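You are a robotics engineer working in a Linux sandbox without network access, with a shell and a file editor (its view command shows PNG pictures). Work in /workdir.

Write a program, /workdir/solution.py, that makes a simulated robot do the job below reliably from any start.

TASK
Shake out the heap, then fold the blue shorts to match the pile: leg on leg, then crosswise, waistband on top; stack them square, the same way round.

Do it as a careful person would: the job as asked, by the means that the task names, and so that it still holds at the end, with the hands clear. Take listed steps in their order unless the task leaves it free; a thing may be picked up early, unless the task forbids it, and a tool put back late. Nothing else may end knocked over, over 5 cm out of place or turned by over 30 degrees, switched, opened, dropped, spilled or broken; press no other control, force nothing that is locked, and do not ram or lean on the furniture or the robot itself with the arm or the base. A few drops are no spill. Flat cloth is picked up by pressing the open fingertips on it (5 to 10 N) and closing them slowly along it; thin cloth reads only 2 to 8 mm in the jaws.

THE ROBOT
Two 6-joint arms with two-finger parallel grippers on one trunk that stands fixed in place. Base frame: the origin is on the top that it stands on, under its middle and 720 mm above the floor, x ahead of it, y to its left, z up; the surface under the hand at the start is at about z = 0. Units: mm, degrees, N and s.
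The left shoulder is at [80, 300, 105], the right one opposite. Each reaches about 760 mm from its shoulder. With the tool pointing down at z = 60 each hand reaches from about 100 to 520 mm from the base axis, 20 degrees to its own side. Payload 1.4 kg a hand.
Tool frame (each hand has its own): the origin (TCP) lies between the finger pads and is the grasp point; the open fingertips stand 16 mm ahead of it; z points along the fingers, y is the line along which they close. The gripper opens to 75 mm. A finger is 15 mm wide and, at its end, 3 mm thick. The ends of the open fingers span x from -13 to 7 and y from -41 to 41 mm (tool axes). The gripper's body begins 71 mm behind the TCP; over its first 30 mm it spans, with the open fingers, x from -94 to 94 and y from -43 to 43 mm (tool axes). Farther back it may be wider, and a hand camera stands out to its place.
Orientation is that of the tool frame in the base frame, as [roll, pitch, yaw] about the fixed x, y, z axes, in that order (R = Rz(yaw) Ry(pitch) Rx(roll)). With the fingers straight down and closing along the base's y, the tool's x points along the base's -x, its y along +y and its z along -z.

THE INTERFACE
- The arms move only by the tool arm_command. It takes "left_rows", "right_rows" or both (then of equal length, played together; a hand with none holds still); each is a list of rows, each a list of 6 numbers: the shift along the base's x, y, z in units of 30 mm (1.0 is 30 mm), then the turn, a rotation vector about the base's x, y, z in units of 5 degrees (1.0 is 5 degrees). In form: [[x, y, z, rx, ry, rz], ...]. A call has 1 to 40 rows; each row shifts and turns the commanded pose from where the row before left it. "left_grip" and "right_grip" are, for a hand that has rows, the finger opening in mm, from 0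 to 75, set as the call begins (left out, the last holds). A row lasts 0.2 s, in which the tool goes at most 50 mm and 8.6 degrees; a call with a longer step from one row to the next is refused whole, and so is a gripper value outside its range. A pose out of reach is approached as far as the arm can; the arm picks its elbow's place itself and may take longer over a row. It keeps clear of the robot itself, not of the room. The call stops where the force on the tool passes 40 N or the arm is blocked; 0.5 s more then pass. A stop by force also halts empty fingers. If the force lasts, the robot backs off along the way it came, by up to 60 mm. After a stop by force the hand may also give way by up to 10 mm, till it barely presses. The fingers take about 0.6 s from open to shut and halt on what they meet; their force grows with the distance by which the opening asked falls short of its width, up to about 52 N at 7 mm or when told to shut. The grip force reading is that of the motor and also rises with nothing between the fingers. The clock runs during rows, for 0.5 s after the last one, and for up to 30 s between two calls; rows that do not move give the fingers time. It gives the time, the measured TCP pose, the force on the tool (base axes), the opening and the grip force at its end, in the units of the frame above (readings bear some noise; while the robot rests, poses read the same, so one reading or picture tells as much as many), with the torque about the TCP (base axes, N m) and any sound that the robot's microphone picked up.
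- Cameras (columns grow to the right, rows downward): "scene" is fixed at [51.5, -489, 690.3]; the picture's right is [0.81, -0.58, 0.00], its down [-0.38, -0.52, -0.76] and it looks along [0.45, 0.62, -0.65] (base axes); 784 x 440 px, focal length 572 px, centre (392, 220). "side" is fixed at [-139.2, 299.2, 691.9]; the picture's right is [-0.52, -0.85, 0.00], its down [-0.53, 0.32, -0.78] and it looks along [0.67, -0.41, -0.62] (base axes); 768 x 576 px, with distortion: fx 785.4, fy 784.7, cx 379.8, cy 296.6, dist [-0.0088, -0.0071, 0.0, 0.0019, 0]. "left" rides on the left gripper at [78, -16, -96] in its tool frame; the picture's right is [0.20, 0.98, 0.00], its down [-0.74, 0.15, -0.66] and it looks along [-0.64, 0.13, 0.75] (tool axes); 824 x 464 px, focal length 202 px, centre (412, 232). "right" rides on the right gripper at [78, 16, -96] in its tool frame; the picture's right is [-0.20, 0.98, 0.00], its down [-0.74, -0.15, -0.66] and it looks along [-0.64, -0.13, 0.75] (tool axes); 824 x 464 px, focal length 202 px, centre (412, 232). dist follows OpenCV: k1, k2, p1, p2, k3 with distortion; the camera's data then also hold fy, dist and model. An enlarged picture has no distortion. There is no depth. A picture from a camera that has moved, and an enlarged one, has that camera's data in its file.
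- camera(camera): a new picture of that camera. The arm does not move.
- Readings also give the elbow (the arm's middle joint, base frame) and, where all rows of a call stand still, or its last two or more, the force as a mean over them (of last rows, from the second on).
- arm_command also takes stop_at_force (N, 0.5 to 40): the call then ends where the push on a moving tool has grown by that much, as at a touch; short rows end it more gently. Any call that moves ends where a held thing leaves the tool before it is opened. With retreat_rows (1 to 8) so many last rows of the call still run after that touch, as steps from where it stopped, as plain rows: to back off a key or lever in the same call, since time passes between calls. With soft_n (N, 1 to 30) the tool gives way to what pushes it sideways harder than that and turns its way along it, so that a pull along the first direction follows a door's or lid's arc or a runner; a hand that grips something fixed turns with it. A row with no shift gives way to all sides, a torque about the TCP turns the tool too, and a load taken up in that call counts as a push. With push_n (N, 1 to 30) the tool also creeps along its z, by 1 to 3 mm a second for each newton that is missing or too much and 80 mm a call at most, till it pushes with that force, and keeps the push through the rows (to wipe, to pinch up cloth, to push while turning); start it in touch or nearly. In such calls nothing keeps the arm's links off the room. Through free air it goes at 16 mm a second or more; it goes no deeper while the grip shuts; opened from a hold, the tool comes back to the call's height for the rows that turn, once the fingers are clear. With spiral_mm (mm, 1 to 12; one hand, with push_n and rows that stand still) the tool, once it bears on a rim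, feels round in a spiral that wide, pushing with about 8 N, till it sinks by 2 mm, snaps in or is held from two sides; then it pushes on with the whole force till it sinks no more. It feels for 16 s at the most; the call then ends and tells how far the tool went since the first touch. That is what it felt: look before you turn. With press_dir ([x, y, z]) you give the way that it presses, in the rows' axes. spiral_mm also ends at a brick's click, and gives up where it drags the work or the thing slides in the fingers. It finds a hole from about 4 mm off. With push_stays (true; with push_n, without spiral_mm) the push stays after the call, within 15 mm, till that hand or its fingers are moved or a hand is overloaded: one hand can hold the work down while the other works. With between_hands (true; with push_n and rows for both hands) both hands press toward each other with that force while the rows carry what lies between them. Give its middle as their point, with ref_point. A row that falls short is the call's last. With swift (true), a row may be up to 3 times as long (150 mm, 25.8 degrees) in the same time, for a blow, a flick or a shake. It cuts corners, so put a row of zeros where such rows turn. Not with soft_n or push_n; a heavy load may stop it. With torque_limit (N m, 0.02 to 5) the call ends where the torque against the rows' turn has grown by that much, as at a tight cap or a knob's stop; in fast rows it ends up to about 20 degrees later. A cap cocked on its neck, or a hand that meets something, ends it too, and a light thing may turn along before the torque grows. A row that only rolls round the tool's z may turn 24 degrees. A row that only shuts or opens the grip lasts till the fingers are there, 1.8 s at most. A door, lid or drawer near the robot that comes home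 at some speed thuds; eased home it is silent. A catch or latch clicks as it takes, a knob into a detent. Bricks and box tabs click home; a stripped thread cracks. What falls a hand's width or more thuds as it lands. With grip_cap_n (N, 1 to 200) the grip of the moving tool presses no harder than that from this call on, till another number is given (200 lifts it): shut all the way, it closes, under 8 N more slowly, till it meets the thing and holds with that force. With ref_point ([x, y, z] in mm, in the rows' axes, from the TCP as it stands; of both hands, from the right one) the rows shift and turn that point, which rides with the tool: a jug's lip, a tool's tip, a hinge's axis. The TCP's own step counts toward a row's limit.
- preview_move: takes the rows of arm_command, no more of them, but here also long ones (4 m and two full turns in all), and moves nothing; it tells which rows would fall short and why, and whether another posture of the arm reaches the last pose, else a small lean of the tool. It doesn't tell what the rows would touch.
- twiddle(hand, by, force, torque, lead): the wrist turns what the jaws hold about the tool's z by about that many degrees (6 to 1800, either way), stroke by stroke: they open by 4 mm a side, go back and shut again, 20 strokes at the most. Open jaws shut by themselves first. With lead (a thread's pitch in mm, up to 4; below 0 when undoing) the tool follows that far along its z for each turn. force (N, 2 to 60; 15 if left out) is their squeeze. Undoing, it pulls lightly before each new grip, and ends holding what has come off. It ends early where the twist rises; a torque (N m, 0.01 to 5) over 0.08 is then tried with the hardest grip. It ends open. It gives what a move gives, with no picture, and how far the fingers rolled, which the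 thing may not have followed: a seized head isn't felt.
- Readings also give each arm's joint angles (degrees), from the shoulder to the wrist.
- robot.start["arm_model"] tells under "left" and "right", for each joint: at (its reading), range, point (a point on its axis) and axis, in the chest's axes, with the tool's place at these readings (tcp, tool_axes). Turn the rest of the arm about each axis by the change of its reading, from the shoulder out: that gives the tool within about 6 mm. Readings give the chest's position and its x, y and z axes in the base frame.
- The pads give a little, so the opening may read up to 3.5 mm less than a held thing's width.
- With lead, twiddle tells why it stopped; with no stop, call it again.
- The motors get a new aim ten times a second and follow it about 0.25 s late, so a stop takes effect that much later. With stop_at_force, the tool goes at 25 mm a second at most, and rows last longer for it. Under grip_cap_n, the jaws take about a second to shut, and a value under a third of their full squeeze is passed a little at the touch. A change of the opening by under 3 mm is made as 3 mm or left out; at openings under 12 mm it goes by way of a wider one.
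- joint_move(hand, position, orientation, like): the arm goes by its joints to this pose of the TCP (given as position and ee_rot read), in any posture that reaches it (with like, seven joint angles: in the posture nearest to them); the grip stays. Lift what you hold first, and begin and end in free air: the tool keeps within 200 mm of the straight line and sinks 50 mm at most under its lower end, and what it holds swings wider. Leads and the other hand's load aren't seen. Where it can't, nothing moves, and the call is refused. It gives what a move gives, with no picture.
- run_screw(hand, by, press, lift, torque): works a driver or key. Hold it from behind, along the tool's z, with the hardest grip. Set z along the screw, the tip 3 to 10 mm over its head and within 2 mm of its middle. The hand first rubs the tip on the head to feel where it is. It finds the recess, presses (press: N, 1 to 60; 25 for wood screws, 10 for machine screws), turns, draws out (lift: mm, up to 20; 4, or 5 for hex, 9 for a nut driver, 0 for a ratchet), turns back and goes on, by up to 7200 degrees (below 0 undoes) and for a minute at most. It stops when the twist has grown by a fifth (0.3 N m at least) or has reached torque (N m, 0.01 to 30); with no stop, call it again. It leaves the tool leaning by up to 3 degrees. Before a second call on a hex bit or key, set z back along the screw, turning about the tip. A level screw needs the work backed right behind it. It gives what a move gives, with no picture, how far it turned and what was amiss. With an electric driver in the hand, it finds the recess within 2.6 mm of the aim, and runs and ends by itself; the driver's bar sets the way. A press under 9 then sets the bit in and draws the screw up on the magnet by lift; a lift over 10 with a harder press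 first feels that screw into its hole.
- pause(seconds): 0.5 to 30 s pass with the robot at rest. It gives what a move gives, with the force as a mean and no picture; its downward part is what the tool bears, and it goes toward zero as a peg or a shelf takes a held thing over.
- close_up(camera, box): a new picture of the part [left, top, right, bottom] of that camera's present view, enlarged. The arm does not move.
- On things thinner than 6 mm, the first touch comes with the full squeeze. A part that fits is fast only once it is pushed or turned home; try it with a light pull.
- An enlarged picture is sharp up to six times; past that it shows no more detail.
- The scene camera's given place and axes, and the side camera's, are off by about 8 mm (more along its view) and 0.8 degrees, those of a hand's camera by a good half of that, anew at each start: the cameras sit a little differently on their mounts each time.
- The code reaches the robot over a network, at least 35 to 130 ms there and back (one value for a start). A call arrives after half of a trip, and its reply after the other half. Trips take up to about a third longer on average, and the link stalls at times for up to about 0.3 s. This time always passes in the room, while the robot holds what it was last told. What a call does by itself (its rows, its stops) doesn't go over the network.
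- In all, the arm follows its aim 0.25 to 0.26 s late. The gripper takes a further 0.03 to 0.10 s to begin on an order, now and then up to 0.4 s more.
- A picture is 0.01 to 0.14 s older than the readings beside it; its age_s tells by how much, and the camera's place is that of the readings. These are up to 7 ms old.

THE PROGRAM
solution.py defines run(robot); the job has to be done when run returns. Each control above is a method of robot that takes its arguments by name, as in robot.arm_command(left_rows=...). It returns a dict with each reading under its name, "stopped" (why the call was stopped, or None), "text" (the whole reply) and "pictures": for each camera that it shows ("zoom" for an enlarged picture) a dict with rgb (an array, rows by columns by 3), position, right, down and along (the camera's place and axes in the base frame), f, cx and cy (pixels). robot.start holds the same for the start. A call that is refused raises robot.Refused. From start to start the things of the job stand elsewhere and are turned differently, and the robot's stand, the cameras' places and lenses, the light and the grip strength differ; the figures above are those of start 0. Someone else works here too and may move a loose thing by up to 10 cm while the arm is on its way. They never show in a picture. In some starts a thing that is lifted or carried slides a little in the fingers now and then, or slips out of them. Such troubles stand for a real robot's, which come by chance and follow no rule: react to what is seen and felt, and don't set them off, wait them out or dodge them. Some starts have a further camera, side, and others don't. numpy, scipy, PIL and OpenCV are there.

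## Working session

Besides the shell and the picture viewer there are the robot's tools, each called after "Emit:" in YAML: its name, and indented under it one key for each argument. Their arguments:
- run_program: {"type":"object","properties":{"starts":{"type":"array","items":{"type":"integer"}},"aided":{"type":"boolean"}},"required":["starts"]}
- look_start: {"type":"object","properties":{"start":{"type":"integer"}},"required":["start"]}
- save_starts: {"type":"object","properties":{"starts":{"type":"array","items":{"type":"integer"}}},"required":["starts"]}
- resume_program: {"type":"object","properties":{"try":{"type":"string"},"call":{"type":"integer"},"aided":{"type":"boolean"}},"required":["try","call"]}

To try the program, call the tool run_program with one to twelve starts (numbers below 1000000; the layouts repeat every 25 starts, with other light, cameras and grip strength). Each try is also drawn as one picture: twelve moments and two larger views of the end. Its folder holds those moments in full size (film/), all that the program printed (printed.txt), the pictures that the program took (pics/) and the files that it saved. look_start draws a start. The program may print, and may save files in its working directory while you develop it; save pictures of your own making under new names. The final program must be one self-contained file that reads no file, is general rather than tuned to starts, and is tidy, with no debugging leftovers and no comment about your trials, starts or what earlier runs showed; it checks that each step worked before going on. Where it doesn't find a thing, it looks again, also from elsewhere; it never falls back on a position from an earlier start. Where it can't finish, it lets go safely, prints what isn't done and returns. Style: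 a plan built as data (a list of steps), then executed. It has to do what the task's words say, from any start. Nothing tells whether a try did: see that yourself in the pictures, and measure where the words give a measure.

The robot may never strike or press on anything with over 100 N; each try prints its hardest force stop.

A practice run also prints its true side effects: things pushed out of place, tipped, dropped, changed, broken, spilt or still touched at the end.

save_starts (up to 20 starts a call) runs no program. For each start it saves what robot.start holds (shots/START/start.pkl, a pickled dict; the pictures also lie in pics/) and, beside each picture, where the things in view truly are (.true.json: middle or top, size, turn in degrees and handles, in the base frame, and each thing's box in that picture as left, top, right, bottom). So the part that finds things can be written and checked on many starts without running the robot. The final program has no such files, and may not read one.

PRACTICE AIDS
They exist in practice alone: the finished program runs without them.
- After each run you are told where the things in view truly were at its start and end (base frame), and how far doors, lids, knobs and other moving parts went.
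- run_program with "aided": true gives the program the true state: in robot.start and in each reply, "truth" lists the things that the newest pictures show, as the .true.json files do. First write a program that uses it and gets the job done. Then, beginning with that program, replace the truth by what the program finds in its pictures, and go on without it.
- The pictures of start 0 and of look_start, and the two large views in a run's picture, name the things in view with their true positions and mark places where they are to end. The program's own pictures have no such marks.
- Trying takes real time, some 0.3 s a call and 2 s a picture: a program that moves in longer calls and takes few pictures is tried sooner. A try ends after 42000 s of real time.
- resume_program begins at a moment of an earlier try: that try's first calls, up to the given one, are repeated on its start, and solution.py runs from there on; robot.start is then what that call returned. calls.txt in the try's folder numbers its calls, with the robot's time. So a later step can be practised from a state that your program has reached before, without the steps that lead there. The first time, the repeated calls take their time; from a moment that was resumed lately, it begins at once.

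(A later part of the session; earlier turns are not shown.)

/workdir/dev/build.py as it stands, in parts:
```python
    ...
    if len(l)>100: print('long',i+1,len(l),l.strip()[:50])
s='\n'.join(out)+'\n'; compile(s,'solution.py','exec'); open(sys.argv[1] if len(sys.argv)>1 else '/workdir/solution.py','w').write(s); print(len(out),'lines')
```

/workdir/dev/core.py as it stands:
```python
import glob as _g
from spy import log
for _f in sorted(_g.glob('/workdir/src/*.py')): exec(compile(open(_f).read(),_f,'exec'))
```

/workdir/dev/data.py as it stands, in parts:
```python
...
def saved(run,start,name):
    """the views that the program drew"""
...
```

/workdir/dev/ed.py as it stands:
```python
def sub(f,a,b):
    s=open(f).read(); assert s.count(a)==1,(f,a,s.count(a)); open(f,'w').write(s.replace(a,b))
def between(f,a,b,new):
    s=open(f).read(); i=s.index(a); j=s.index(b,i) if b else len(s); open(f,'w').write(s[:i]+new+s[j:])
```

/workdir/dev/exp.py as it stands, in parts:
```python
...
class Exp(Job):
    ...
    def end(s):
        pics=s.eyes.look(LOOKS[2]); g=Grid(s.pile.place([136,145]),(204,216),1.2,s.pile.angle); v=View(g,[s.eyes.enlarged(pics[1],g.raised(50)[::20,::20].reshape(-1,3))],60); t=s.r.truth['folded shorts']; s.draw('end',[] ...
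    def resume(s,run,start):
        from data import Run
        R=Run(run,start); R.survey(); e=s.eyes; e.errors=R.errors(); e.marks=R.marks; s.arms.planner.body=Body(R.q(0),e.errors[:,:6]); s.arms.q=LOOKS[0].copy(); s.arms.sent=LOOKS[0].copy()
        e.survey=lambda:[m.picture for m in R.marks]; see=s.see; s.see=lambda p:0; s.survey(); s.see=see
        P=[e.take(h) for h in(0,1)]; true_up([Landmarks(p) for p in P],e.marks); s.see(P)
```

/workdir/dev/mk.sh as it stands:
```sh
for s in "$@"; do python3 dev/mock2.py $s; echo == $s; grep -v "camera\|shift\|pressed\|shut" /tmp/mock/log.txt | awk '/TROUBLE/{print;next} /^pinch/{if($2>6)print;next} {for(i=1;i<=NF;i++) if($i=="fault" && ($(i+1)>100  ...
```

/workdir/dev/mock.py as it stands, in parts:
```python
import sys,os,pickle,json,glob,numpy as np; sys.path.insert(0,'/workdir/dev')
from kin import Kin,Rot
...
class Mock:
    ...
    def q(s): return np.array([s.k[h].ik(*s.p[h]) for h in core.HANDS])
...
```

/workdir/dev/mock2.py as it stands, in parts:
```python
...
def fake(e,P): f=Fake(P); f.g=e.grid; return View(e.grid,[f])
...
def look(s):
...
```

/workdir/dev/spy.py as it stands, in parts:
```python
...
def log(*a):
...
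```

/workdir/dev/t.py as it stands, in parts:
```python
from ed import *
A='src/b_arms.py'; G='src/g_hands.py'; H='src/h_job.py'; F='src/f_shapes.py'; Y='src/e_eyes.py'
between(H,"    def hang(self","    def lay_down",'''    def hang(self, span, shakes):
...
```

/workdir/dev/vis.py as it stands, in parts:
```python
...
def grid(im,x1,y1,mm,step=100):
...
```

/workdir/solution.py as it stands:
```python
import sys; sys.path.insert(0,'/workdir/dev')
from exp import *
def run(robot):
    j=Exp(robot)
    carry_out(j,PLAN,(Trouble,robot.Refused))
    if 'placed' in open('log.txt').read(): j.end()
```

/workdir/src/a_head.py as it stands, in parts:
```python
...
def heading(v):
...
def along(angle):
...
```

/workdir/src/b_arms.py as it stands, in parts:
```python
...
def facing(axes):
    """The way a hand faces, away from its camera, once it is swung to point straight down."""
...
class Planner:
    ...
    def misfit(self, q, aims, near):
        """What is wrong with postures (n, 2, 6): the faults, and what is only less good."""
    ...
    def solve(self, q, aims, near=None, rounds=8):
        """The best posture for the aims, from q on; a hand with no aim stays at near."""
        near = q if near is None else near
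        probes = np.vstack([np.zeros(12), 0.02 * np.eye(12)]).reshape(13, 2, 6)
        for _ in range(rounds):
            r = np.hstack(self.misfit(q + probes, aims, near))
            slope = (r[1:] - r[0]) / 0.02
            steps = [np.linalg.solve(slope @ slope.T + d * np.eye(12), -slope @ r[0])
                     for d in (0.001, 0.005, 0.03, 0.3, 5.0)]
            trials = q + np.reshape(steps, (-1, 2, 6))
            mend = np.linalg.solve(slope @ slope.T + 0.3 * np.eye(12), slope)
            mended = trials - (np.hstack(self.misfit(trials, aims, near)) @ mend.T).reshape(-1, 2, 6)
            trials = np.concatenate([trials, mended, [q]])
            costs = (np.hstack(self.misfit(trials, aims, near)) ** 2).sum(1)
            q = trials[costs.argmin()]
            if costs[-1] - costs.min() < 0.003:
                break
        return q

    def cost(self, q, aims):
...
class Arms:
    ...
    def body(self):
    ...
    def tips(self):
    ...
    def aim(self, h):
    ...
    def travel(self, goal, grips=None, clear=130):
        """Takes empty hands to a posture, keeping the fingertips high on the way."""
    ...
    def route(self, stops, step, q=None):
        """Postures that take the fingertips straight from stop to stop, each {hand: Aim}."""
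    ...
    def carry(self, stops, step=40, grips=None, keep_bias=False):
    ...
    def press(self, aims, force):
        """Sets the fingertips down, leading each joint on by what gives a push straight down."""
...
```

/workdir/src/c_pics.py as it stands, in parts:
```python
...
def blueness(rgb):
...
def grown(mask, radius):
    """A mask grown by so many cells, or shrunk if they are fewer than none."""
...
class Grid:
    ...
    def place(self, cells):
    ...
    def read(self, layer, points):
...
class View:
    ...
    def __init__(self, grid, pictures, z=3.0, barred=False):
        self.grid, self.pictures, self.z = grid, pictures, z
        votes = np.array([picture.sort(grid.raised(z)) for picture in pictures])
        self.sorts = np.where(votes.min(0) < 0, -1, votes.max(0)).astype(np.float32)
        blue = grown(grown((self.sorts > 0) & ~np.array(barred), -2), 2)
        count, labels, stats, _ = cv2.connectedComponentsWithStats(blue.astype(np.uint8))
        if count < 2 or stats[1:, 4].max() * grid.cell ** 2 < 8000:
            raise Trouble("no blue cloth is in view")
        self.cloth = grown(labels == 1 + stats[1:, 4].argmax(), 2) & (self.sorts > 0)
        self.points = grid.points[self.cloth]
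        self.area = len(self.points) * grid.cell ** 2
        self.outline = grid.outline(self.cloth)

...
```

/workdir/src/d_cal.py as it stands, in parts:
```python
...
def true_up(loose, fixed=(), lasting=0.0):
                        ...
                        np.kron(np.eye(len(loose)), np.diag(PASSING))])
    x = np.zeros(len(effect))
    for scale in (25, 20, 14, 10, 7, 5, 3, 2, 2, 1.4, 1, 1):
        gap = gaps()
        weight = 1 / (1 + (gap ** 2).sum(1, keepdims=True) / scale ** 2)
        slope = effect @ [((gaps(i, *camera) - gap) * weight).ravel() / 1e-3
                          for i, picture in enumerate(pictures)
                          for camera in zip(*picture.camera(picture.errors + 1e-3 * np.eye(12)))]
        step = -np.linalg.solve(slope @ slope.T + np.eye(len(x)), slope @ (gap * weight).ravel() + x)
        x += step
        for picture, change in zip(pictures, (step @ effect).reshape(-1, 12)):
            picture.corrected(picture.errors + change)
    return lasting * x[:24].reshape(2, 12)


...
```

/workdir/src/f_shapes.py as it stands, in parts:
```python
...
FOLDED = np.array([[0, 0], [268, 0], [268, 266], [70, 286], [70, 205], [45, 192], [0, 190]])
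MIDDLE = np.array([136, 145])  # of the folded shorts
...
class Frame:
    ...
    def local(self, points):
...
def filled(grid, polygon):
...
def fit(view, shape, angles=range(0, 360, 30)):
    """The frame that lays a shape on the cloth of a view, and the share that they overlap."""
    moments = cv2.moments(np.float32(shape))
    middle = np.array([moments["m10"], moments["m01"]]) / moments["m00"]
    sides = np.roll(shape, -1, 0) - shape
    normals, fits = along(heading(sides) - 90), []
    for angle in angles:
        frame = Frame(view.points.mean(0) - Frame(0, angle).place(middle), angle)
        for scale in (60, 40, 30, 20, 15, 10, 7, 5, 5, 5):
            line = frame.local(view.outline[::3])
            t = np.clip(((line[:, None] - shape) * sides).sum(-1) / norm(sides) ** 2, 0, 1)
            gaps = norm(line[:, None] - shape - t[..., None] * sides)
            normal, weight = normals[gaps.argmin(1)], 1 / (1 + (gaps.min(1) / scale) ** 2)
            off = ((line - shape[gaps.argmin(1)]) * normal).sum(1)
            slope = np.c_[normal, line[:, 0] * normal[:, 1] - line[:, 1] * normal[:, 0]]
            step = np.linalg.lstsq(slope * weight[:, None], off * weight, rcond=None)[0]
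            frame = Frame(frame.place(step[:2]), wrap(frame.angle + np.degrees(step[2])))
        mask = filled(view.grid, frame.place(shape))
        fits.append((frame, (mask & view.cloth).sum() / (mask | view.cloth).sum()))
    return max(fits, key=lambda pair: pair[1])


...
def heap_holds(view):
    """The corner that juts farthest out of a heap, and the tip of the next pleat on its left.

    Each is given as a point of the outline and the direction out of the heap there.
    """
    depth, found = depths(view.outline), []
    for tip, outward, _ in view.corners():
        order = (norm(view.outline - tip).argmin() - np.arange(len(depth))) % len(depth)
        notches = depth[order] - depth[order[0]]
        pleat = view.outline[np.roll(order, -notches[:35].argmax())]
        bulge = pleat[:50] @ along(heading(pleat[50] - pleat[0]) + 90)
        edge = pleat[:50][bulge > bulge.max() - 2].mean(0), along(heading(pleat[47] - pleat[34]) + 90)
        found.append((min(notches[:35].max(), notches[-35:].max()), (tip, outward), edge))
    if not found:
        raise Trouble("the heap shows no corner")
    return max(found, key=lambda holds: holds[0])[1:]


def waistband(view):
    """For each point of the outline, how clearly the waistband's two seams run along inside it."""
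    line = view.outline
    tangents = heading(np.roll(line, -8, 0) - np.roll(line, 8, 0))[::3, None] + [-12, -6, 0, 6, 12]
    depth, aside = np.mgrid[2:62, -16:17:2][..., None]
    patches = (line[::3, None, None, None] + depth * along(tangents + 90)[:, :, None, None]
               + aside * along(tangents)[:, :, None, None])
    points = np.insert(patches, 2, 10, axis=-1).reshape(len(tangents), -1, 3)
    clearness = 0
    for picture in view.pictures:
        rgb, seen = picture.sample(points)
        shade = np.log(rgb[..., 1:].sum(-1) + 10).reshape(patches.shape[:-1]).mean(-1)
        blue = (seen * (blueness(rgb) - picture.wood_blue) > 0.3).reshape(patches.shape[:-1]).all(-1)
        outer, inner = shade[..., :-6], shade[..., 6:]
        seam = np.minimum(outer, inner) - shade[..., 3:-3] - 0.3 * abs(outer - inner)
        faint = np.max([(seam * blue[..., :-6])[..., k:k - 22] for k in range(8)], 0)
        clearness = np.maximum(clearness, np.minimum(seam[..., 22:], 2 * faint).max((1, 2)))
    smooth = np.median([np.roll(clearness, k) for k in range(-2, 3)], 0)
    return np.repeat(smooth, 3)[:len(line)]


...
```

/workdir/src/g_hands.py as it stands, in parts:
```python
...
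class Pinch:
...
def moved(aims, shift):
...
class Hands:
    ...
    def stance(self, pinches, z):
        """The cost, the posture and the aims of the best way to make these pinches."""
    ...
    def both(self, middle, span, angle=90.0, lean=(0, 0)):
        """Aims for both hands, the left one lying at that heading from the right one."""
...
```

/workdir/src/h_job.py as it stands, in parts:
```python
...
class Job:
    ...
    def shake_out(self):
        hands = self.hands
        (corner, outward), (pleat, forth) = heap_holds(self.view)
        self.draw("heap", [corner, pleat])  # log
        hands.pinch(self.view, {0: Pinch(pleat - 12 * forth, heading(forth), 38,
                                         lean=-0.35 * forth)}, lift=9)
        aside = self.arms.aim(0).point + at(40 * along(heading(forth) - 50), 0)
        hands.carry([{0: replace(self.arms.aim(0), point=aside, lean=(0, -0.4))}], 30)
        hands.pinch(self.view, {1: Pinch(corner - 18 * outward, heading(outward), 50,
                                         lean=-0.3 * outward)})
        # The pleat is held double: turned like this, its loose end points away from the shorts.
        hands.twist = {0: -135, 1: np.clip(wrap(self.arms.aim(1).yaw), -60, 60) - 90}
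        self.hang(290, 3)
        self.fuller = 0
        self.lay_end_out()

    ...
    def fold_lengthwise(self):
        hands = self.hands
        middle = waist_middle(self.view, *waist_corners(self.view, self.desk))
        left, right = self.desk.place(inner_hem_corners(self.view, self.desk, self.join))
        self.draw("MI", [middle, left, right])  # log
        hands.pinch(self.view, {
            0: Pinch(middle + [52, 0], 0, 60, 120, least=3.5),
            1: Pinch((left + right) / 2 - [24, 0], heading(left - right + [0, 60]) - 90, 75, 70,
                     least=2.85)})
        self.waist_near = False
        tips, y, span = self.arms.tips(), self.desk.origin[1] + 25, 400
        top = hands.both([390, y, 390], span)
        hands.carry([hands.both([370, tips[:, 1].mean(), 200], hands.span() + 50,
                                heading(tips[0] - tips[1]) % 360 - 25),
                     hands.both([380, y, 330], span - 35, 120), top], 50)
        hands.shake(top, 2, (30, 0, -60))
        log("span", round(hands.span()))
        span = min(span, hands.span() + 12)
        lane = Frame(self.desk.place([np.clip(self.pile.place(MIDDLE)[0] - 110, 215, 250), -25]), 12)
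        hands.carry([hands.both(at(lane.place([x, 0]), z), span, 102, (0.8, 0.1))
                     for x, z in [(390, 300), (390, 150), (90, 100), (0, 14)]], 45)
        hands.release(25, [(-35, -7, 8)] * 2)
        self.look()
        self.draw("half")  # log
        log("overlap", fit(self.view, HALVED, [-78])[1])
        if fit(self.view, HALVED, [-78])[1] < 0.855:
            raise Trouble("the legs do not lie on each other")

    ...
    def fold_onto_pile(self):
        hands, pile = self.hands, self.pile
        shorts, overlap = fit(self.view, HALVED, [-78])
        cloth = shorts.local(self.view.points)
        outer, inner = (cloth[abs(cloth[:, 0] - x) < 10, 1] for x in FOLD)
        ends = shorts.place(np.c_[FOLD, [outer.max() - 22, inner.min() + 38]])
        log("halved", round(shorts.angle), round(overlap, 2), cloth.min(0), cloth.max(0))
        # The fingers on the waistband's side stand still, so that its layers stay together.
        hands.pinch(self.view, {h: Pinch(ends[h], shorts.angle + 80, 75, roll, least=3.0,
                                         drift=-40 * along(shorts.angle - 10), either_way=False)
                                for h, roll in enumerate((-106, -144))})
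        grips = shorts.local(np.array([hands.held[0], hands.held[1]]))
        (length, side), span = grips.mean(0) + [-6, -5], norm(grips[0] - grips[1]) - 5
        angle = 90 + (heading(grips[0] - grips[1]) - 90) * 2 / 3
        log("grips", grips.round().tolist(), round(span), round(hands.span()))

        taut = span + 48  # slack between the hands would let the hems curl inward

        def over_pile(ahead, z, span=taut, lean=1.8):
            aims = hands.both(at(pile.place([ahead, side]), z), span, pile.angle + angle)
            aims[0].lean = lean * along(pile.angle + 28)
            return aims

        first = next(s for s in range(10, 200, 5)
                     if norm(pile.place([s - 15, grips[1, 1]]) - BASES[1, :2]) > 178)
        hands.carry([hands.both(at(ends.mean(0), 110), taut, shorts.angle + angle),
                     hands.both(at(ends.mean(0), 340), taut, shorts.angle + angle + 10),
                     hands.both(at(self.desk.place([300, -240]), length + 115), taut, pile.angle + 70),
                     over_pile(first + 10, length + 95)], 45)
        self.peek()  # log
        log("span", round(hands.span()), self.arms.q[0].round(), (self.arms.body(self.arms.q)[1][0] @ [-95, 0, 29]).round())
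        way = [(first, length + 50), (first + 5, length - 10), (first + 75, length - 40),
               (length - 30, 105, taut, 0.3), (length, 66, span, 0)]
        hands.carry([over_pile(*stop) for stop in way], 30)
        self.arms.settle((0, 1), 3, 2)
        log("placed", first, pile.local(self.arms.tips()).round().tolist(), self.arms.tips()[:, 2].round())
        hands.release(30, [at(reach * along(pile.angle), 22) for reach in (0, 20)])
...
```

View /workdir/view/a.jpg

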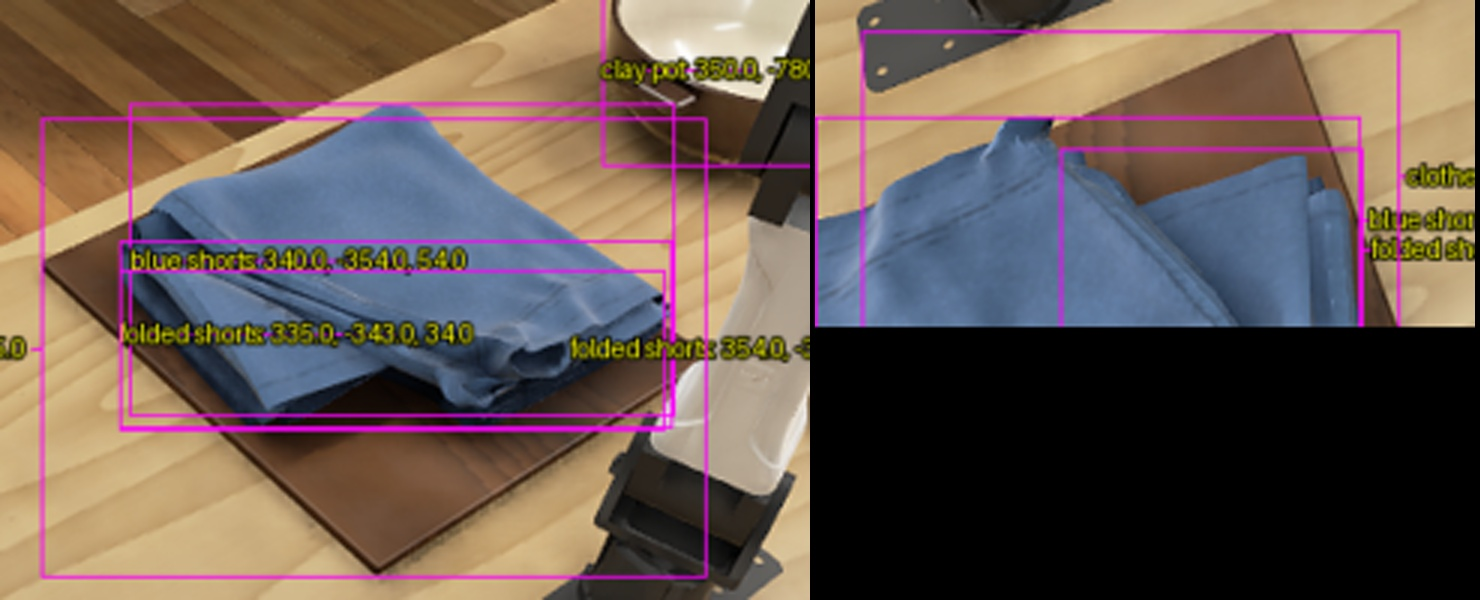

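```bash
cd /workdir; grep -h "^pinch" runs/034_start288/log.txt | head -2; cat > /tmp/h.py <<'E'
import sys; sys.path.insert(0,'/workdir/dev')
from mock import *; from core import *
np.set_printoptions(suppress=True,precision=1,linewidth=200)
m=Mock(13); J=Job(m); H=J.hands; A=J.arms; A.planner.bumps[2:]=[(np.array([510,-101]),180,45)]
forth,outward=along(-174),along(-131); pleat=np.array([158,216])+12*forth; corner=np.array([216,166])+18*outward
P={0:Pinch(pleat-12*forth,heading(forth),38,lean=-.35*forth),1:Pinch(corner-18*outward,heading(outward),50,lean=-.3*outward)}
def show(c,q,a,k): t,ax,_=A.body(q); print(round(c,1),q.round().tolist(),[(round(v.yaw),round(facing(ax[h])),ax[h,:,2].round(2).tolist()) for h,v in a.items()],A.planner.cost(q,a))
for first in (0,1):
  H.held={}; A.q=LOOKS[0].copy(); r=H.stance({first:P[first]},0); print('first',first); show(*r); q0=r[1]
  for d in ([(-26,28),(0,40),(15,45),(30,50),(40,70)],[(30,-26),(0,-40),(30,-50),(10,-70)])[first]:
    for lean in ([(0,-.4),(-.3,-.3),(0,0)],[(0,.4),(-.3,.3),(.3,.5)])[first]:
      A.q=q0; A.q=A.route([{first:replace(A.aim(first),point=at(P[first].point+d,12),lean=lean)}],30)[-1]; H.held={first:0}
      print(d,lean,end=' '); show(*H.stance({1-first:P[1-first]},0))
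E
python3 /tmp/h.py | sed 's/np.float64//g; s/\.0\([],]\)/\1/g' | sed 's/\(\.[0-9]\)[0-9]\{4,\}/\1/g'
```

```text
pinch 3.5 [[-22.0, -4.0, 140.0, 57.0, 8.0, -26.0], [-30.0, -10.0, 80.0, 80.0, 0.0, 0.0]] {0: (array([158., 216.,   0.]), 6, 8)}
pinch 299.0 [[-75.0, 10.0, 137.0, 71.0, -24.0, -53.0], [55.0, 71.0, 32.0, 85.0, -37.0, 56.0]] {1: (array([216., 166.,   0.]), 49, -3)}
first 0
1.6 [[-27, -23, 148, 53, 1, -39], [-30, -10, 80, 80, 0, 0]] [(6, 12, [0.02, -0.03, -1])] ((0.1), (0.9))
(-26, 28) (0, -0.4) 147.4 [[-3, 13, 135, 69, 12, -18], [73, 27, 104, 10, 2, -11]] [(49, 83, [0.22, 0.59, -0.78])] ((27.3), (10.5))
(-26, 28) (-0.3, -0.3) 148.3 [[-4, 14, 134, 69, 12, -19], [73, 27, 104, 10, 2, -10]] [(49, 83, [0.22, 0.59, -0.78])] ((27.6), (10.1))
(-26, 28) (0, 0) 148.2 [[-3, 13, 135, 69, 12, -18], [73, 27, 104, 10, 2, -11]] [(49, 84, [0.21, 0.59, -0.78])] ((27.4), (10.7))
(0, 40) (0, -0.4) 3.9 [[3, 5, 136, 66, 11, -19], [75, 28, 101, 13, 12, 13]] [(49, 58, [0.36, 0.51, -0.78])] ((0.4), (1.5))
(0, 40) (-0.3, -0.3) 3.9 [[3, 5, 135, 66, 11, -19], [75, 28, 101, 13, 12, 13]] [(49, 58, [0.36, 0.51, -0.78])] ((0.4), (1.5))
(0, 40) (0, 0) 3.9 [[3, 5, 136, 66, 11, -19], [75, 28, 102, 13, 12, 13]] [(49, 58, [0.36, 0.51, -0.78])] ((0.4), (1.6))
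(15, 45) (0, -0.4) 1.8 [[18, -1, 140, 62, 19, -21], [75, 31, 95, 22, 13, 19]] [(49, 52, [0.35, 0.44, -0.82])] ((0.2), (0.7))
(15, 45) (-0.3, -0.3) 1.7 [[11, 4, 136, 64, 15, -17], [75, 31, 95, 22, 13, 19]] [(49, 52, [0.35, 0.44, -0.82])] ((0.2), (0.7))
(15, 45) (0, 0) 2.7 [[21, -8, 144, 60, 19, -25], [75, 30, 98, 18, 12, 15]] [(49, 56, [0.35, 0.48, -0.81])] ((0.2), (1.1))
(30, 50) (0, -0.4) 1.7 [[13, -2, 137, 61, 16, -19], [75, 31, 95, 22, 13, 19]] [(49, 52, [0.35, 0.44, -0.82])] ((0.1), (0.7))
(30, 50) (-0.3, -0.3) 1.7 [[6, 4, 133, 64, 12, -14], [75, 31, 94, 23, 13, 19]] [(49, 52, [0.35, 0.44, -0.83])] ((0.1), (0.7))
(30, 50) (0, 0) 2.2 [[17, -4, 139, 60, 17, -21], [75, 31, 94, 23, 13, 18]] [(49, 53, [0.35, 0.44, -0.83])] ((0.2), (0.7))
(40, 70) (0, -0.4) 0.7 [[19, 6, 132, 64, 16, -10], [72, 43, 71, 48, 7, 25]] [(49, 45, [0.22, 0.26, -0.94])] ((0.1), (0.1))
(40, 70) (-0.3, -0.3) 0.6 [[11, 9, 128, 66, 12, -5], [72, 43, 70, 49, 7, 25]] [(49, 46, [0.22, 0.26, -0.94])] ((0.0), (0.1))
(40, 70) (0, 0) 2.0 [[17, -8, 139, 58, 12, -24], [75, 30, 96, 20, 13, 17]] [(49, 54, [0.35, 0.46, -0.81])] ((0.2), (0.9))
first 1
0.0 [[30, -10, 80, 80, 0, 0], [72, 47, 63, 55, 6, 22]] [(49, 49, [0.19, 0.21, -0.96])] ((0.0), (0.0))
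(30, -26) (0, 0.4) 3.3 [[-26, -24, 148, 53, 2, -39], [51, 47, 74, 45, -47, 4]] [(6, 13, [0.02, -0.04, -1])] ((0.4), (1.0))
(30, -26) (-0.3, 0.3) 4.2 [[-16, -19, 148, 54, 9, -37], [51, 44, 78, 42, -40, 20]] [(6, 21, [-0.08, -0.13, -0.99])] ((0.2), (3.0))
(30, -26) (0.3, 0.5) 2.0 [[-27, -23, 148, 53, 1, -39], [55, 46, 68, 57, -23, 52]] [(6, 12, [0.03, -0.03, -1])] ((0.2), (0.8))
(0, -40) (0, 0.4) 2.1 [[-20, -18, 146, 54, 7, -35], [63, 21, 110, 14, -19, -8]] [(6, 16, [-0.08, -0.09, -0.99])] ((0.0), (2.0))
(0, -40) (-0.3, 0.3) 1.5 [[-24, -22, 148, 53, 3, -38], [57, 29, 99, 25, -38, -21]] [(6, 14, [-0.02, -0.06, -1])] ((0.0), (1.3))
(0, -40) (0.3, 0.5) 2.4 [[-18, -13, 145, 55, 8, -33], [69, 18, 114, 9, -3, -4]] [(6, 15, [-0.14, -0.1, -0.98])] ((0.0), (2.2))
(30, -50) (0, 0.4) 1.4 [[-26, -23, 148, 53, 2, -39], [55, 37, 82, 47, -19, 41]] [(6, 13, [0.01, -0.04, -1])] ((0.0), (1.0))
(30, -50) (-0.3, 0.3) 1.6 [[-27, -23, 148, 53, 1, -39], [55, 51, 58, 70, -20, 39]] [(6, 12, [0.02, -0.03, -1])] ((0.1), (0.9))
(30, -50) (0.3, 0.5) 1.4 [[-25, -23, 148, 53, 2, -38], [56, 33, 88, 40, -17, 41]] [(6, 13, [0, -0.04, -1])] ((0.0), (1.1))
(10, -70) (0, 0.4) 1.4 [[-26, -23, 148, 53, 2, -39], [56, 33, 88, 46, -20, 31]] [(6, 13, [0.01, -0.04, -1])] ((0.0), (1.0))
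(10, -70) (-0.3, 0.3) 1.6 [[-27, -23, 148, 53, 1, -39], [55, 44, 72, 63, -24, 29]] [(6, 12, [0.02, -0.03, -1])] ((0.1), (0.9))
(10, -70) (0.3, 0.5) 1.3 [[-24, -21, 148, 53, 3, -38], [64, 18, 110, 21, -2, 19]] [(6, 13, [-0.01, -0.05, -1])] ((0.0), (1.2))
```

```bash
cd /workdir; python3 - <<'E'
import sys; sys.path.insert(0,'dev')
from ed import *
f='src/h_job.py'
sub(f,'outer.max() - 22','outer.max() - 32')
sub(f,'grips.mean(0) + [-6, -5]','grips.mean(0) + [-1, -10]')
sub(f,'BASES[1, :2]) > 178)','BASES[1, :2]) > 132)')
sub(f,'''        aside = self.arms.aim(0).point + at(40 * along(heading(forth) - 50), 0)
''','''        aside = self.arms.aim(0).point + at(40 * along(heading(forth) - 50), 0)
        aside[:2] += max(0, 175 - aside[0]) * np.array([1, 0.3])  # clear of the arm's own foot
''')
sub(f,'''        lane = Frame(self.desk.place([np.clip(self.pile.place(MIDDLE)[0] - 110, 215, 250), -25]), 12)
''','''        # The table is known to reach as far out as the line of the pile's far side.
        depth = (FOLDED[1, 0] - self.pile.local(self.desk.origin)[0]) / along(self.pile.angle)[0]
        lane = Frame(self.desk.place([np.clip(depth - 235, 215, 250), -25]), 12)
''')
sub(f,'''                     hands.both(at(self.desk.place([300, -240]), length + 115), taut, pile.angle + 70),
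''','''                     hands.both(at(between, length + 115), taut, pile.angle + 70),
''')
sub(f,'''        hands.carry([hands.both(at(ends.mean(0), 110)''','''        between = self.desk.place([300, -240])
        hands.carry([hands.both(at(ends.mean(0), 110)''')
f='src/c_pics.py'
sub(f,'''        self.grid, self.pictures, self.z = grid, pictures, z
''','''        self.grid, self.pictures, self.z = grid, pictures, z
        self.open = ~(np.zeros(grid.shape, bool) | barred)
''')
sub(f,'(self.sorts > 0) & ~np.array(barred)','(self.sorts > 0) & self.open')
f='src/f_shapes.py'
sub(f,'''    normals, fits = along(heading(sides) - 90), []
''','''    normals, fits = along(heading(sides) - 90), []
    outline = view.outline[view.grid.read(grown(view.open, -3), view.outline)]
''')
sub(f,'frame.local(view.outline[::3])','frame.local(outline[::3])')
sub(f,'mask = filled(view.grid, frame.place(shape))','mask = filled(view.grid, frame.place(shape)) & view.open')
sub(f,'''        edge = pleat[:50][bulge > bulge.max() - 2].mean(0), along(heading(pleat[47] - pleat[34]) + 90)
        found.append((min(notches[:35].max(), notches[-35:].max()), (tip, outward), edge))''','''        edge = pleat[:50][bulge > bulge.max() - 2].mean(0)
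        forth = along(heading(pleat[47] - pleat[34]) + 90)
        found.append((min(notches[:35].max(), notches[-35:].max()), (tip, outward), (edge, forth)))''')
sub(f,'''        blue = (seen * (blueness(rgb) - picture.wood_blue) > 0.3).reshape(patches.shape[:-1]).all(-1)
''','''        blue = seen & (blueness(rgb) - picture.wood_blue > 0.3)
        blue = blue.reshape(patches.shape[:-1]).all(-1)
''')
sub('src/b_arms.py','''            mended = trials - (np.hstack(self.misfit(trials, aims, near)) @ mend.T).reshape(-1, 2, 6)
            trials = np.concatenate([trials, mended, [q]])''','''            mends = np.hstack(self.misfit(trials, aims, near)) @ mend.T
            trials = np.concatenate([trials, trials - mends.reshape(-1, 2, 6), [q]])''')
sub('src/d_cal.py','''        step = -np.linalg.solve(slope @ slope.T + np.eye(len(x)), slope @ (gap * weight).ravel() + x)
''','''        pull = slope @ (gap * weight).ravel() + x
        step = -np.linalg.solve(slope @ slope.T + np.eye(len(x)), pull)
''')
sub('dev/exp.py','''    def resume(''','''    def pat(s):
        A,H,P=s.arms,s.hands,s.pile; g=np.array(s.tips_placed)
        for pts in ({0:g[0]+[8,0],1:g[1]+[8,0]},{0:np.array([22,160.])}):
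            c,q,aims,_=H.stance({h:Pinch(P.place(p),P.angle,40) for h,p in pts.items()},50); log('pat',round(c,1))
            if c>150: continue
            A.travel(A.planner.solve(q,moved(aims,80*UP)),dict.fromkeys(aims,40),clear=170); A.press(aims,4); log('patted',A.tips()[:,2].round()); A.carry([moved(aims,80*UP)])
        s.end()
    def resume(''')
sub('src/h_job.py','''        log("placed",''','''        self.tips_placed = pile.local(self.arms.tips())  # log
        log("placed",''')
sub('solution.py',"j.end()","j.end(); j.pat()")
E
for s in 296 276 283 288; do sh dev/mk.sh $s; grep "placed\|^pat" /tmp/mock/log.txt; done;  grep -B6 placed /tmp/mock/log.txt | cut -c1-220
```

```text
== 296
== 276
== 283
== 288Traceback (most recent call last):
  File "/workdir/dev/mock2.py", line 30, in <module>
    import solution; solution.run(m)
                     ~~~~~~~~~~~~^^^
  File "/workdir/solution.py", line 5, in run
    carry_out(j,PLAN,(Trouble,robot.Refused))
    ~~~~~~~~~^^^^^^^^^^^^^^^^^^^^^^^^^^^^^^^^
  File "/workdir/src/h_job.py", line 294, in carry_out
    step.action(job)
    ~~~~~~~~~~~^^^^^
  File "/workdir/dev/mock2.py", line 14, in survey
    v=saved('012',25,'heap')[0]; F=lambda oc:Frame(np.array(oc[3][:2]),heading(np.subtract(oc[2],oc[3])))
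      ~~~~~^^^^^^^^^^^^^^^^^
  File "/workdir/dev/data.py", line 50, in saved
    n,mid,half,z,poses=pickle.load(open(f,'rb'))[:5]; pics=[R.raw(k) for k in [k for k in R.zooms if k<=n][-len(poses):]]
                                                            ~~~~~^^^
  File "/workdir/dev/data.py", line 15, in raw
    def raw(s,n): p=s.raw0(n); return p.corrected(s.errors()[p.h].copy())
                    ~~~~~~^^^
  File "/workdir/dev/data.py", line 10, in raw0
    def raw0(s,n): return Picture(load(s.C[n][4]),HANDS.index(s.C[n][2]['camera']),s.q(n),s.q(0))
                                  ~~~~^^^^^^^^^^^
  File "/workdir/dev/vis.py", line 3, in load
    p=json.load(open(f[:-4]+'.json')); p={k:np.array(v) if isinstance(v,list) else v for k,v in p.items()}; p['rgb']=cv2.imread(f)[:,:,::-1].copy(); return p
                     ~^^^^^
TypeError: 'NoneType' object is not subscriptable
Traceback (most recent call last):
  File "/workdir/dev/mock2.py", line 30, in <module>
    import solution; solution.run(m)
                     ~~~~~~~~~~~~^^^
  File "/workdir/solution.py", line 5, in run
    carry_out(j,PLAN,(Trouble,robot.Refused))
    ~~~~~~~~~^^^^^^^^^^^^^^^^^^^^^^^^^^^^^^^^
  File "/workdir/src/h_job.py", line 294, in carry_out
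    step.action(job)
    ~~~~~~~~~~~^^^^^
  File "/workdir/dev/mock2.py", line 14, in survey
    v=saved('012',25,'heap')[0]; F=lambda oc:Frame(np.array(oc[3][:2]),heading(np.subtract(oc[2],oc[3])))
      ~~~~~^^^^^^^^^^^^^^^^^
  File "/workdir/dev/data.py", line 50, in saved
    n,mid,half,z,poses=pickle.load(open(f,'rb'))[:5]; pics=[R.raw(k) for k in [k for k in R.zooms if k<=n][-len(poses):]]
                                                            ~~~~~^^^
  File "/workdir/dev/data.py", line 15, in raw
    def raw(s,n): p=s.raw0(n); return p.corrected(s.errors()[p.h].copy())
                    ~~~~~~^^^
  File "/workdir/dev/data.py", line 10, in raw0
    def raw0(s,n): return Picture(load(s.C[n][4]),HANDS.index(s.C[n][2]['camera']),s.q(n),s.q(0))
                                  ~~~~^^^^^^^^^^^
  File "/workdir/dev/vis.py", line 3, in load
    p=json.load(open(f[:-4]+'.json')); p={k:np.array(v) if isinstance(v,list) else v for k,v in p.items()}; p['rgb']=cv2.imread(f)[:,:,::-1].copy(); return p
                     ~^^^^^
TypeError: 'NoneType' object is not subscriptable
Traceback (most recent call last):
  File "/workdir/dev/mock2.py", line 30, in <module>
    import solution; solution.run(m)
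                     ~~~~~~~~~~~~^^^
  File "/workdir/solution.py", line 5, in run
    carry_out(j,PLAN,(Trouble,robot.Refused))
    ~~~~~~~~~^^^^^^^^^^^^^^^^^^^^^^^^^^^^^^^^
  File "/workdir/src/h_job.py", line 294, in carry_out
    step.action(job)
    ~~~~~~~~~~~^^^^^
  File "/workdir/dev/mock2.py", line 14, in survey
    v=saved('012',25,'heap')[0]; F=lambda oc:Frame(np.array(oc[3][:2]),heading(np.subtract(oc[2],oc[3])))
      ~~~~~^^^^^^^^^^^^^^^^^
  File "/workdir/dev/data.py", line 50, in saved
    n,mid,half,z,poses=pickle.load(open(f,'rb'))[:5]; pics=[R.raw(k) for k in [k for k in R.zooms if k<=n][-len(poses):]]
                                                            ~~~~~^^^
  File "/workdir/dev/data.py", line 15, in raw
    def raw(s,n): p=s.raw0(n); return p.corrected(s.errors()[p.h].copy())
                    ~~~~~~^^^
  File "/workdir/dev/data.py", line 10, in raw0
    def raw0(s,n): return Picture(load(s.C[n][4]),HANDS.index(s.C[n][2]['camera']),s.q(n),s.q(0))
                                  ~~~~^^^^^^^^^^^
  File "/workdir/dev/vis.py", line 3, in load
    p=json.load(open(f[:-4]+'.json')); p={k:np.array(v) if isinstance(v,list) else v for k,v in p.items()}; p['rgb']=cv2.imread(f)[:,:,::-1].copy(); return p
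                     ~^^^^^
TypeError: 'NoneType' object is not subscriptable
Traceback (most recent call last):
  File "/workdir/dev/mock2.py", line 30, in <module>
    import solution; solution.run(m)
                     ~~~~~~~~~~~~^^^
  File "/workdir/solution.py", line 5, in run
    carry_out(j,PLAN,(Trouble,robot.Refused))
    ~~~~~~~~~^^^^^^^^^^^^^^^^^^^^^^^^^^^^^^^^
  File "/workdir/src/h_job.py", line 294, in carry_out
    step.action(job)
    ~~~~~~~~~~~^^^^^
  File "/workdir/dev/mock2.py", line 14, in survey
    v=saved('012',25,'heap')[0]; F=lambda oc:Frame(np.array(oc[3][:2]),heading(np.subtract(oc[2],oc[3])))
      ~~~~~^^^^^^^^^^^^^^^^^
  File "/workdir/dev/data.py", line 50, in saved
    n,mid,half,z,poses=pickle.load(open(f,'rb'))[:5]; pics=[R.raw(k) for k in [k for k in R.zooms if k<=n][-len(poses):]]
                                                            ~~~~~^^^
  File "/workdir/dev/data.py", line 15, in raw
    def raw(s,n): p=s.raw0(n); return p.corrected(s.errors()[p.h].copy())
                    ~~~~~~^^^
  File "/workdir/dev/data.py", line 10, in raw0
    def raw0(s,n): return Picture(load(s.C[n][4]),HANDS.index(s.C[n][2]['camera']),s.q(n),s.q(0))
                                  ~~~~^^^^^^^^^^^
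  File "/workdir/dev/vis.py", line 3, in load
    p=json.load(open(f[:-4]+'.json')); p={k:np.array(v) if isinstance(v,list) else v for k,v in p.items()}; p['rgb']=cv2.imread(f)[:,:,::-1].copy(); return p
                     ~^^^^^
TypeError: 'NoneType' object is not subscriptable
```

```bash
cd /workdir; python3 - <<'E'
import sys; sys.path.insert(0,'dev')
from ed import *
between('dev/mock2.py',"    v=saved('012'","def look(","""    oc=s.oc(); F=Frame(oc[3][:2],heading(oc[2]-oc[3])); s.view=fake(s,F.place([[-50,0],[150,20],[150,-200],[-80,-200]]))
    core.heap_holds=lambda v:((F.place([-13,2]),along(F.angle+111)),(F.place([69,23]),along(F.angle+68)))
""")
E
for s in 296 276 283 288; do sh dev/mk.sh $s 2>&1 | tail -12; grep "placed\|^pat" /tmp/mock/log.txt; done;  grep -B6 placed /tmp/mock/log.txt | cut -c1-220
```

```text
The shorts lie folded on the pile.
== 296
pinch 6.3 [[-55.0, -16.0, 145.0, 33.0, -22.0, -49.0], [52.0, 66.0, 30.0, 59.0, 22.0, 40.0]] {0: (array([220., 137.,   0.]), 0, -2), 1: (array([453., 136.,   0.]), 0, 8)}
#67 t=129.6 real=5 cpu=0.08 16  L[147. 294. 100.]  w25/50 R[219. -81. 103.]  w25/50 n[177 136   0]  fault 128.0 jump 8 q [[15, -22, 131, 86, 21, 51], [45, -3, 112, 69, 0, 94]]
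pinch 11.0 [[-30.0, 30.0, 92.0, 39.0, -9.0, -26.0], [69.0, 26.0, 98.0, 44.0, 25.0, 64.0]] {0: (array([443.,  92.,   0.]), 0, -2), 1: (array([247.,  66.,   0.]), 0, 3)}
placed 10 [[221.0, 223.0], [228.0, 22.0]] [66. 66.]
pat 5.1
patted [24. 42.]
pat 16.7
patted [ 23. 262.]
The shorts lie folded on the pile.
== 276
pinch 7.6 [[-47.0, -24.0, 149.0, 34.0, -18.0, -40.0], [55.0, 68.0, 30.0, 52.0, 26.0, 37.0]] {0: (array([220., 169.,   0.]), 0, -4), 1: (array([453., 170.,   0.]), 0, 11)}
#67 t=129.8 real=5 cpu=0.08 17  L[144. 331. 100.]  w25/50 R[219. -47. 103.]  w25/50 n[177 169   0]  fault 111.9 jump 8 q [[40, -22, 131, 86, 22, 52], [50, 1, 109, 68, 0, 104]]
pinch 9.6 [[-24.0, 34.0, 84.0, 51.0, -5.0, -23.0], [73.0, 33.0, 89.0, 47.0, 31.0, 68.0]] {0: (array([443., 128.,   0.]), 0, 0), 1: (array([246., 102.,   0.]), 0, 1)}
placed 10 [[221.0, 219.0], [228.0, 22.0]] [66. 66.]
pat 3.9
patted [25. 40.]
pat 14.1
patted [ 26. 261.]
The shorts lie folded on the pile.
== 283
pinch 13.8 [[-37.0, 45.0, 66.0, 49.0, -12.0, -31.0], [60.0, 11.0, 120.0, 30.0, 25.0, 51.0]] {0: (array([475.,   7.,   0.]), 0, -4), 1: (array([277., -19.,   0.]), 0, 5)}
#85 t=165.6 real=6 cpu=0.10 14  L[ 311. -327.   14.]  w40/50 R[ 288. -442.  279.]  w30/50 n[177  50   0]  fault 241.3 jump 3 q [[-72, 71, 31, 27, -20, -14], [-31, -10, 79, 80, 1, -1]]
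placed 10 [[215.0, 214.0], [227.0, 19.0]] [66. 66.]
pat 3336.4
pat 33.0
patted [  4. 265.]
The shorts lie folded on the pile.
== 288
pinch 7.5 [[-45.0, -23.0, 149.0, 35.0, -16.0, -39.0], [55.0, 68.0, 30.0, 51.0, 24.0, 34.0]] {0: (array([220., 174.,   0.]), 0, -3), 1: (array([453., 175.,   0.]), 0, 14)}
#68 t=132.2 real=5 cpu=0.06 12 {'swift': True, 'left_grip': 75, 'right_grip': 75} L[251. 180. 486.]  w75/50 R[ 415. -295.  408.]  w75/50 n[178 174   0]  fault 6.8 jump 33 q [[-24, -21, 53, 83, -4, -87], [-26, 5, 61, 82, -54, 93]]
pinch 9.5 [[-23.0, 33.0, 86.0, 49.0, -5.0, -23.0], [73.0, 34.0, 87.0, 47.0, 31.0, 67.0]] {0: (array([443., 133.,   0.]), 0, 0), 1: (array([247., 107.,   0.]), 0, 2)}
placed 10 [[221.0, 218.0], [228.0, 23.0]] [66. 66.]
pat 13.2
patted [29. 18.]
pat 10.0
patted [ 20. 261.]
#77 t=143.8 real=6 cpu=0.05 4  L[428. 177.  59.] F[0 0 0] w4/50 R[226. 128.  56.] F[0 0 0] w4/50 n[178 174   0]  fault 0.4 jump 6 q [[-17, 28, 83, 60, -2, -19], [75, 27, 90, 39, 28, 48]]
grips [[220.0, 230.0], [231.0, 30.0]] 195 200
#78 t=150.4 real=6 cpu=0.38 30 {'swift': True} L[ 347. -121.  330.] F[0 0 0] w4/50 R[ 534. -284.  332.] F[0 0 0] w4/50 n[178 174   0]  fault 0.0 jump 20 q [[-60, 30, 33, 78, -26, -115], [5, 22, 41, 79, -4, -115]]
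#79 t=None real=6 cpu=0.00 camera scene ([[297, 265, 1], [210, 362, 1], [129, 297, 5], [199, 165, 2], [192, 292, 1]], 0.18, 115.0) ([[297, 265, 1], [210, 362, 1], [129, 297, 5], [199, 165, 2], [192, 292, 1]], 0.18, 115.0
span 243 [ -60.   30.   32.   78.  -26. -115.] [ 59.  78. -17.]
#80 t=155.6 real=7 cpu=0.23 23  L[509.  11.  81.] F[0 0 0] w4/50 R[ 656. -118.   80.] F[0 0 0] w4/50 n[178 174   0]  fault 0.0 jump 7 q [[-30, 53, 38, 79, -6, -111], [20, 61, 30, 62, -4, -115]]
placed 10 [[221.0, 218.0], [228.0, 23.0]] [66. 66.]
```

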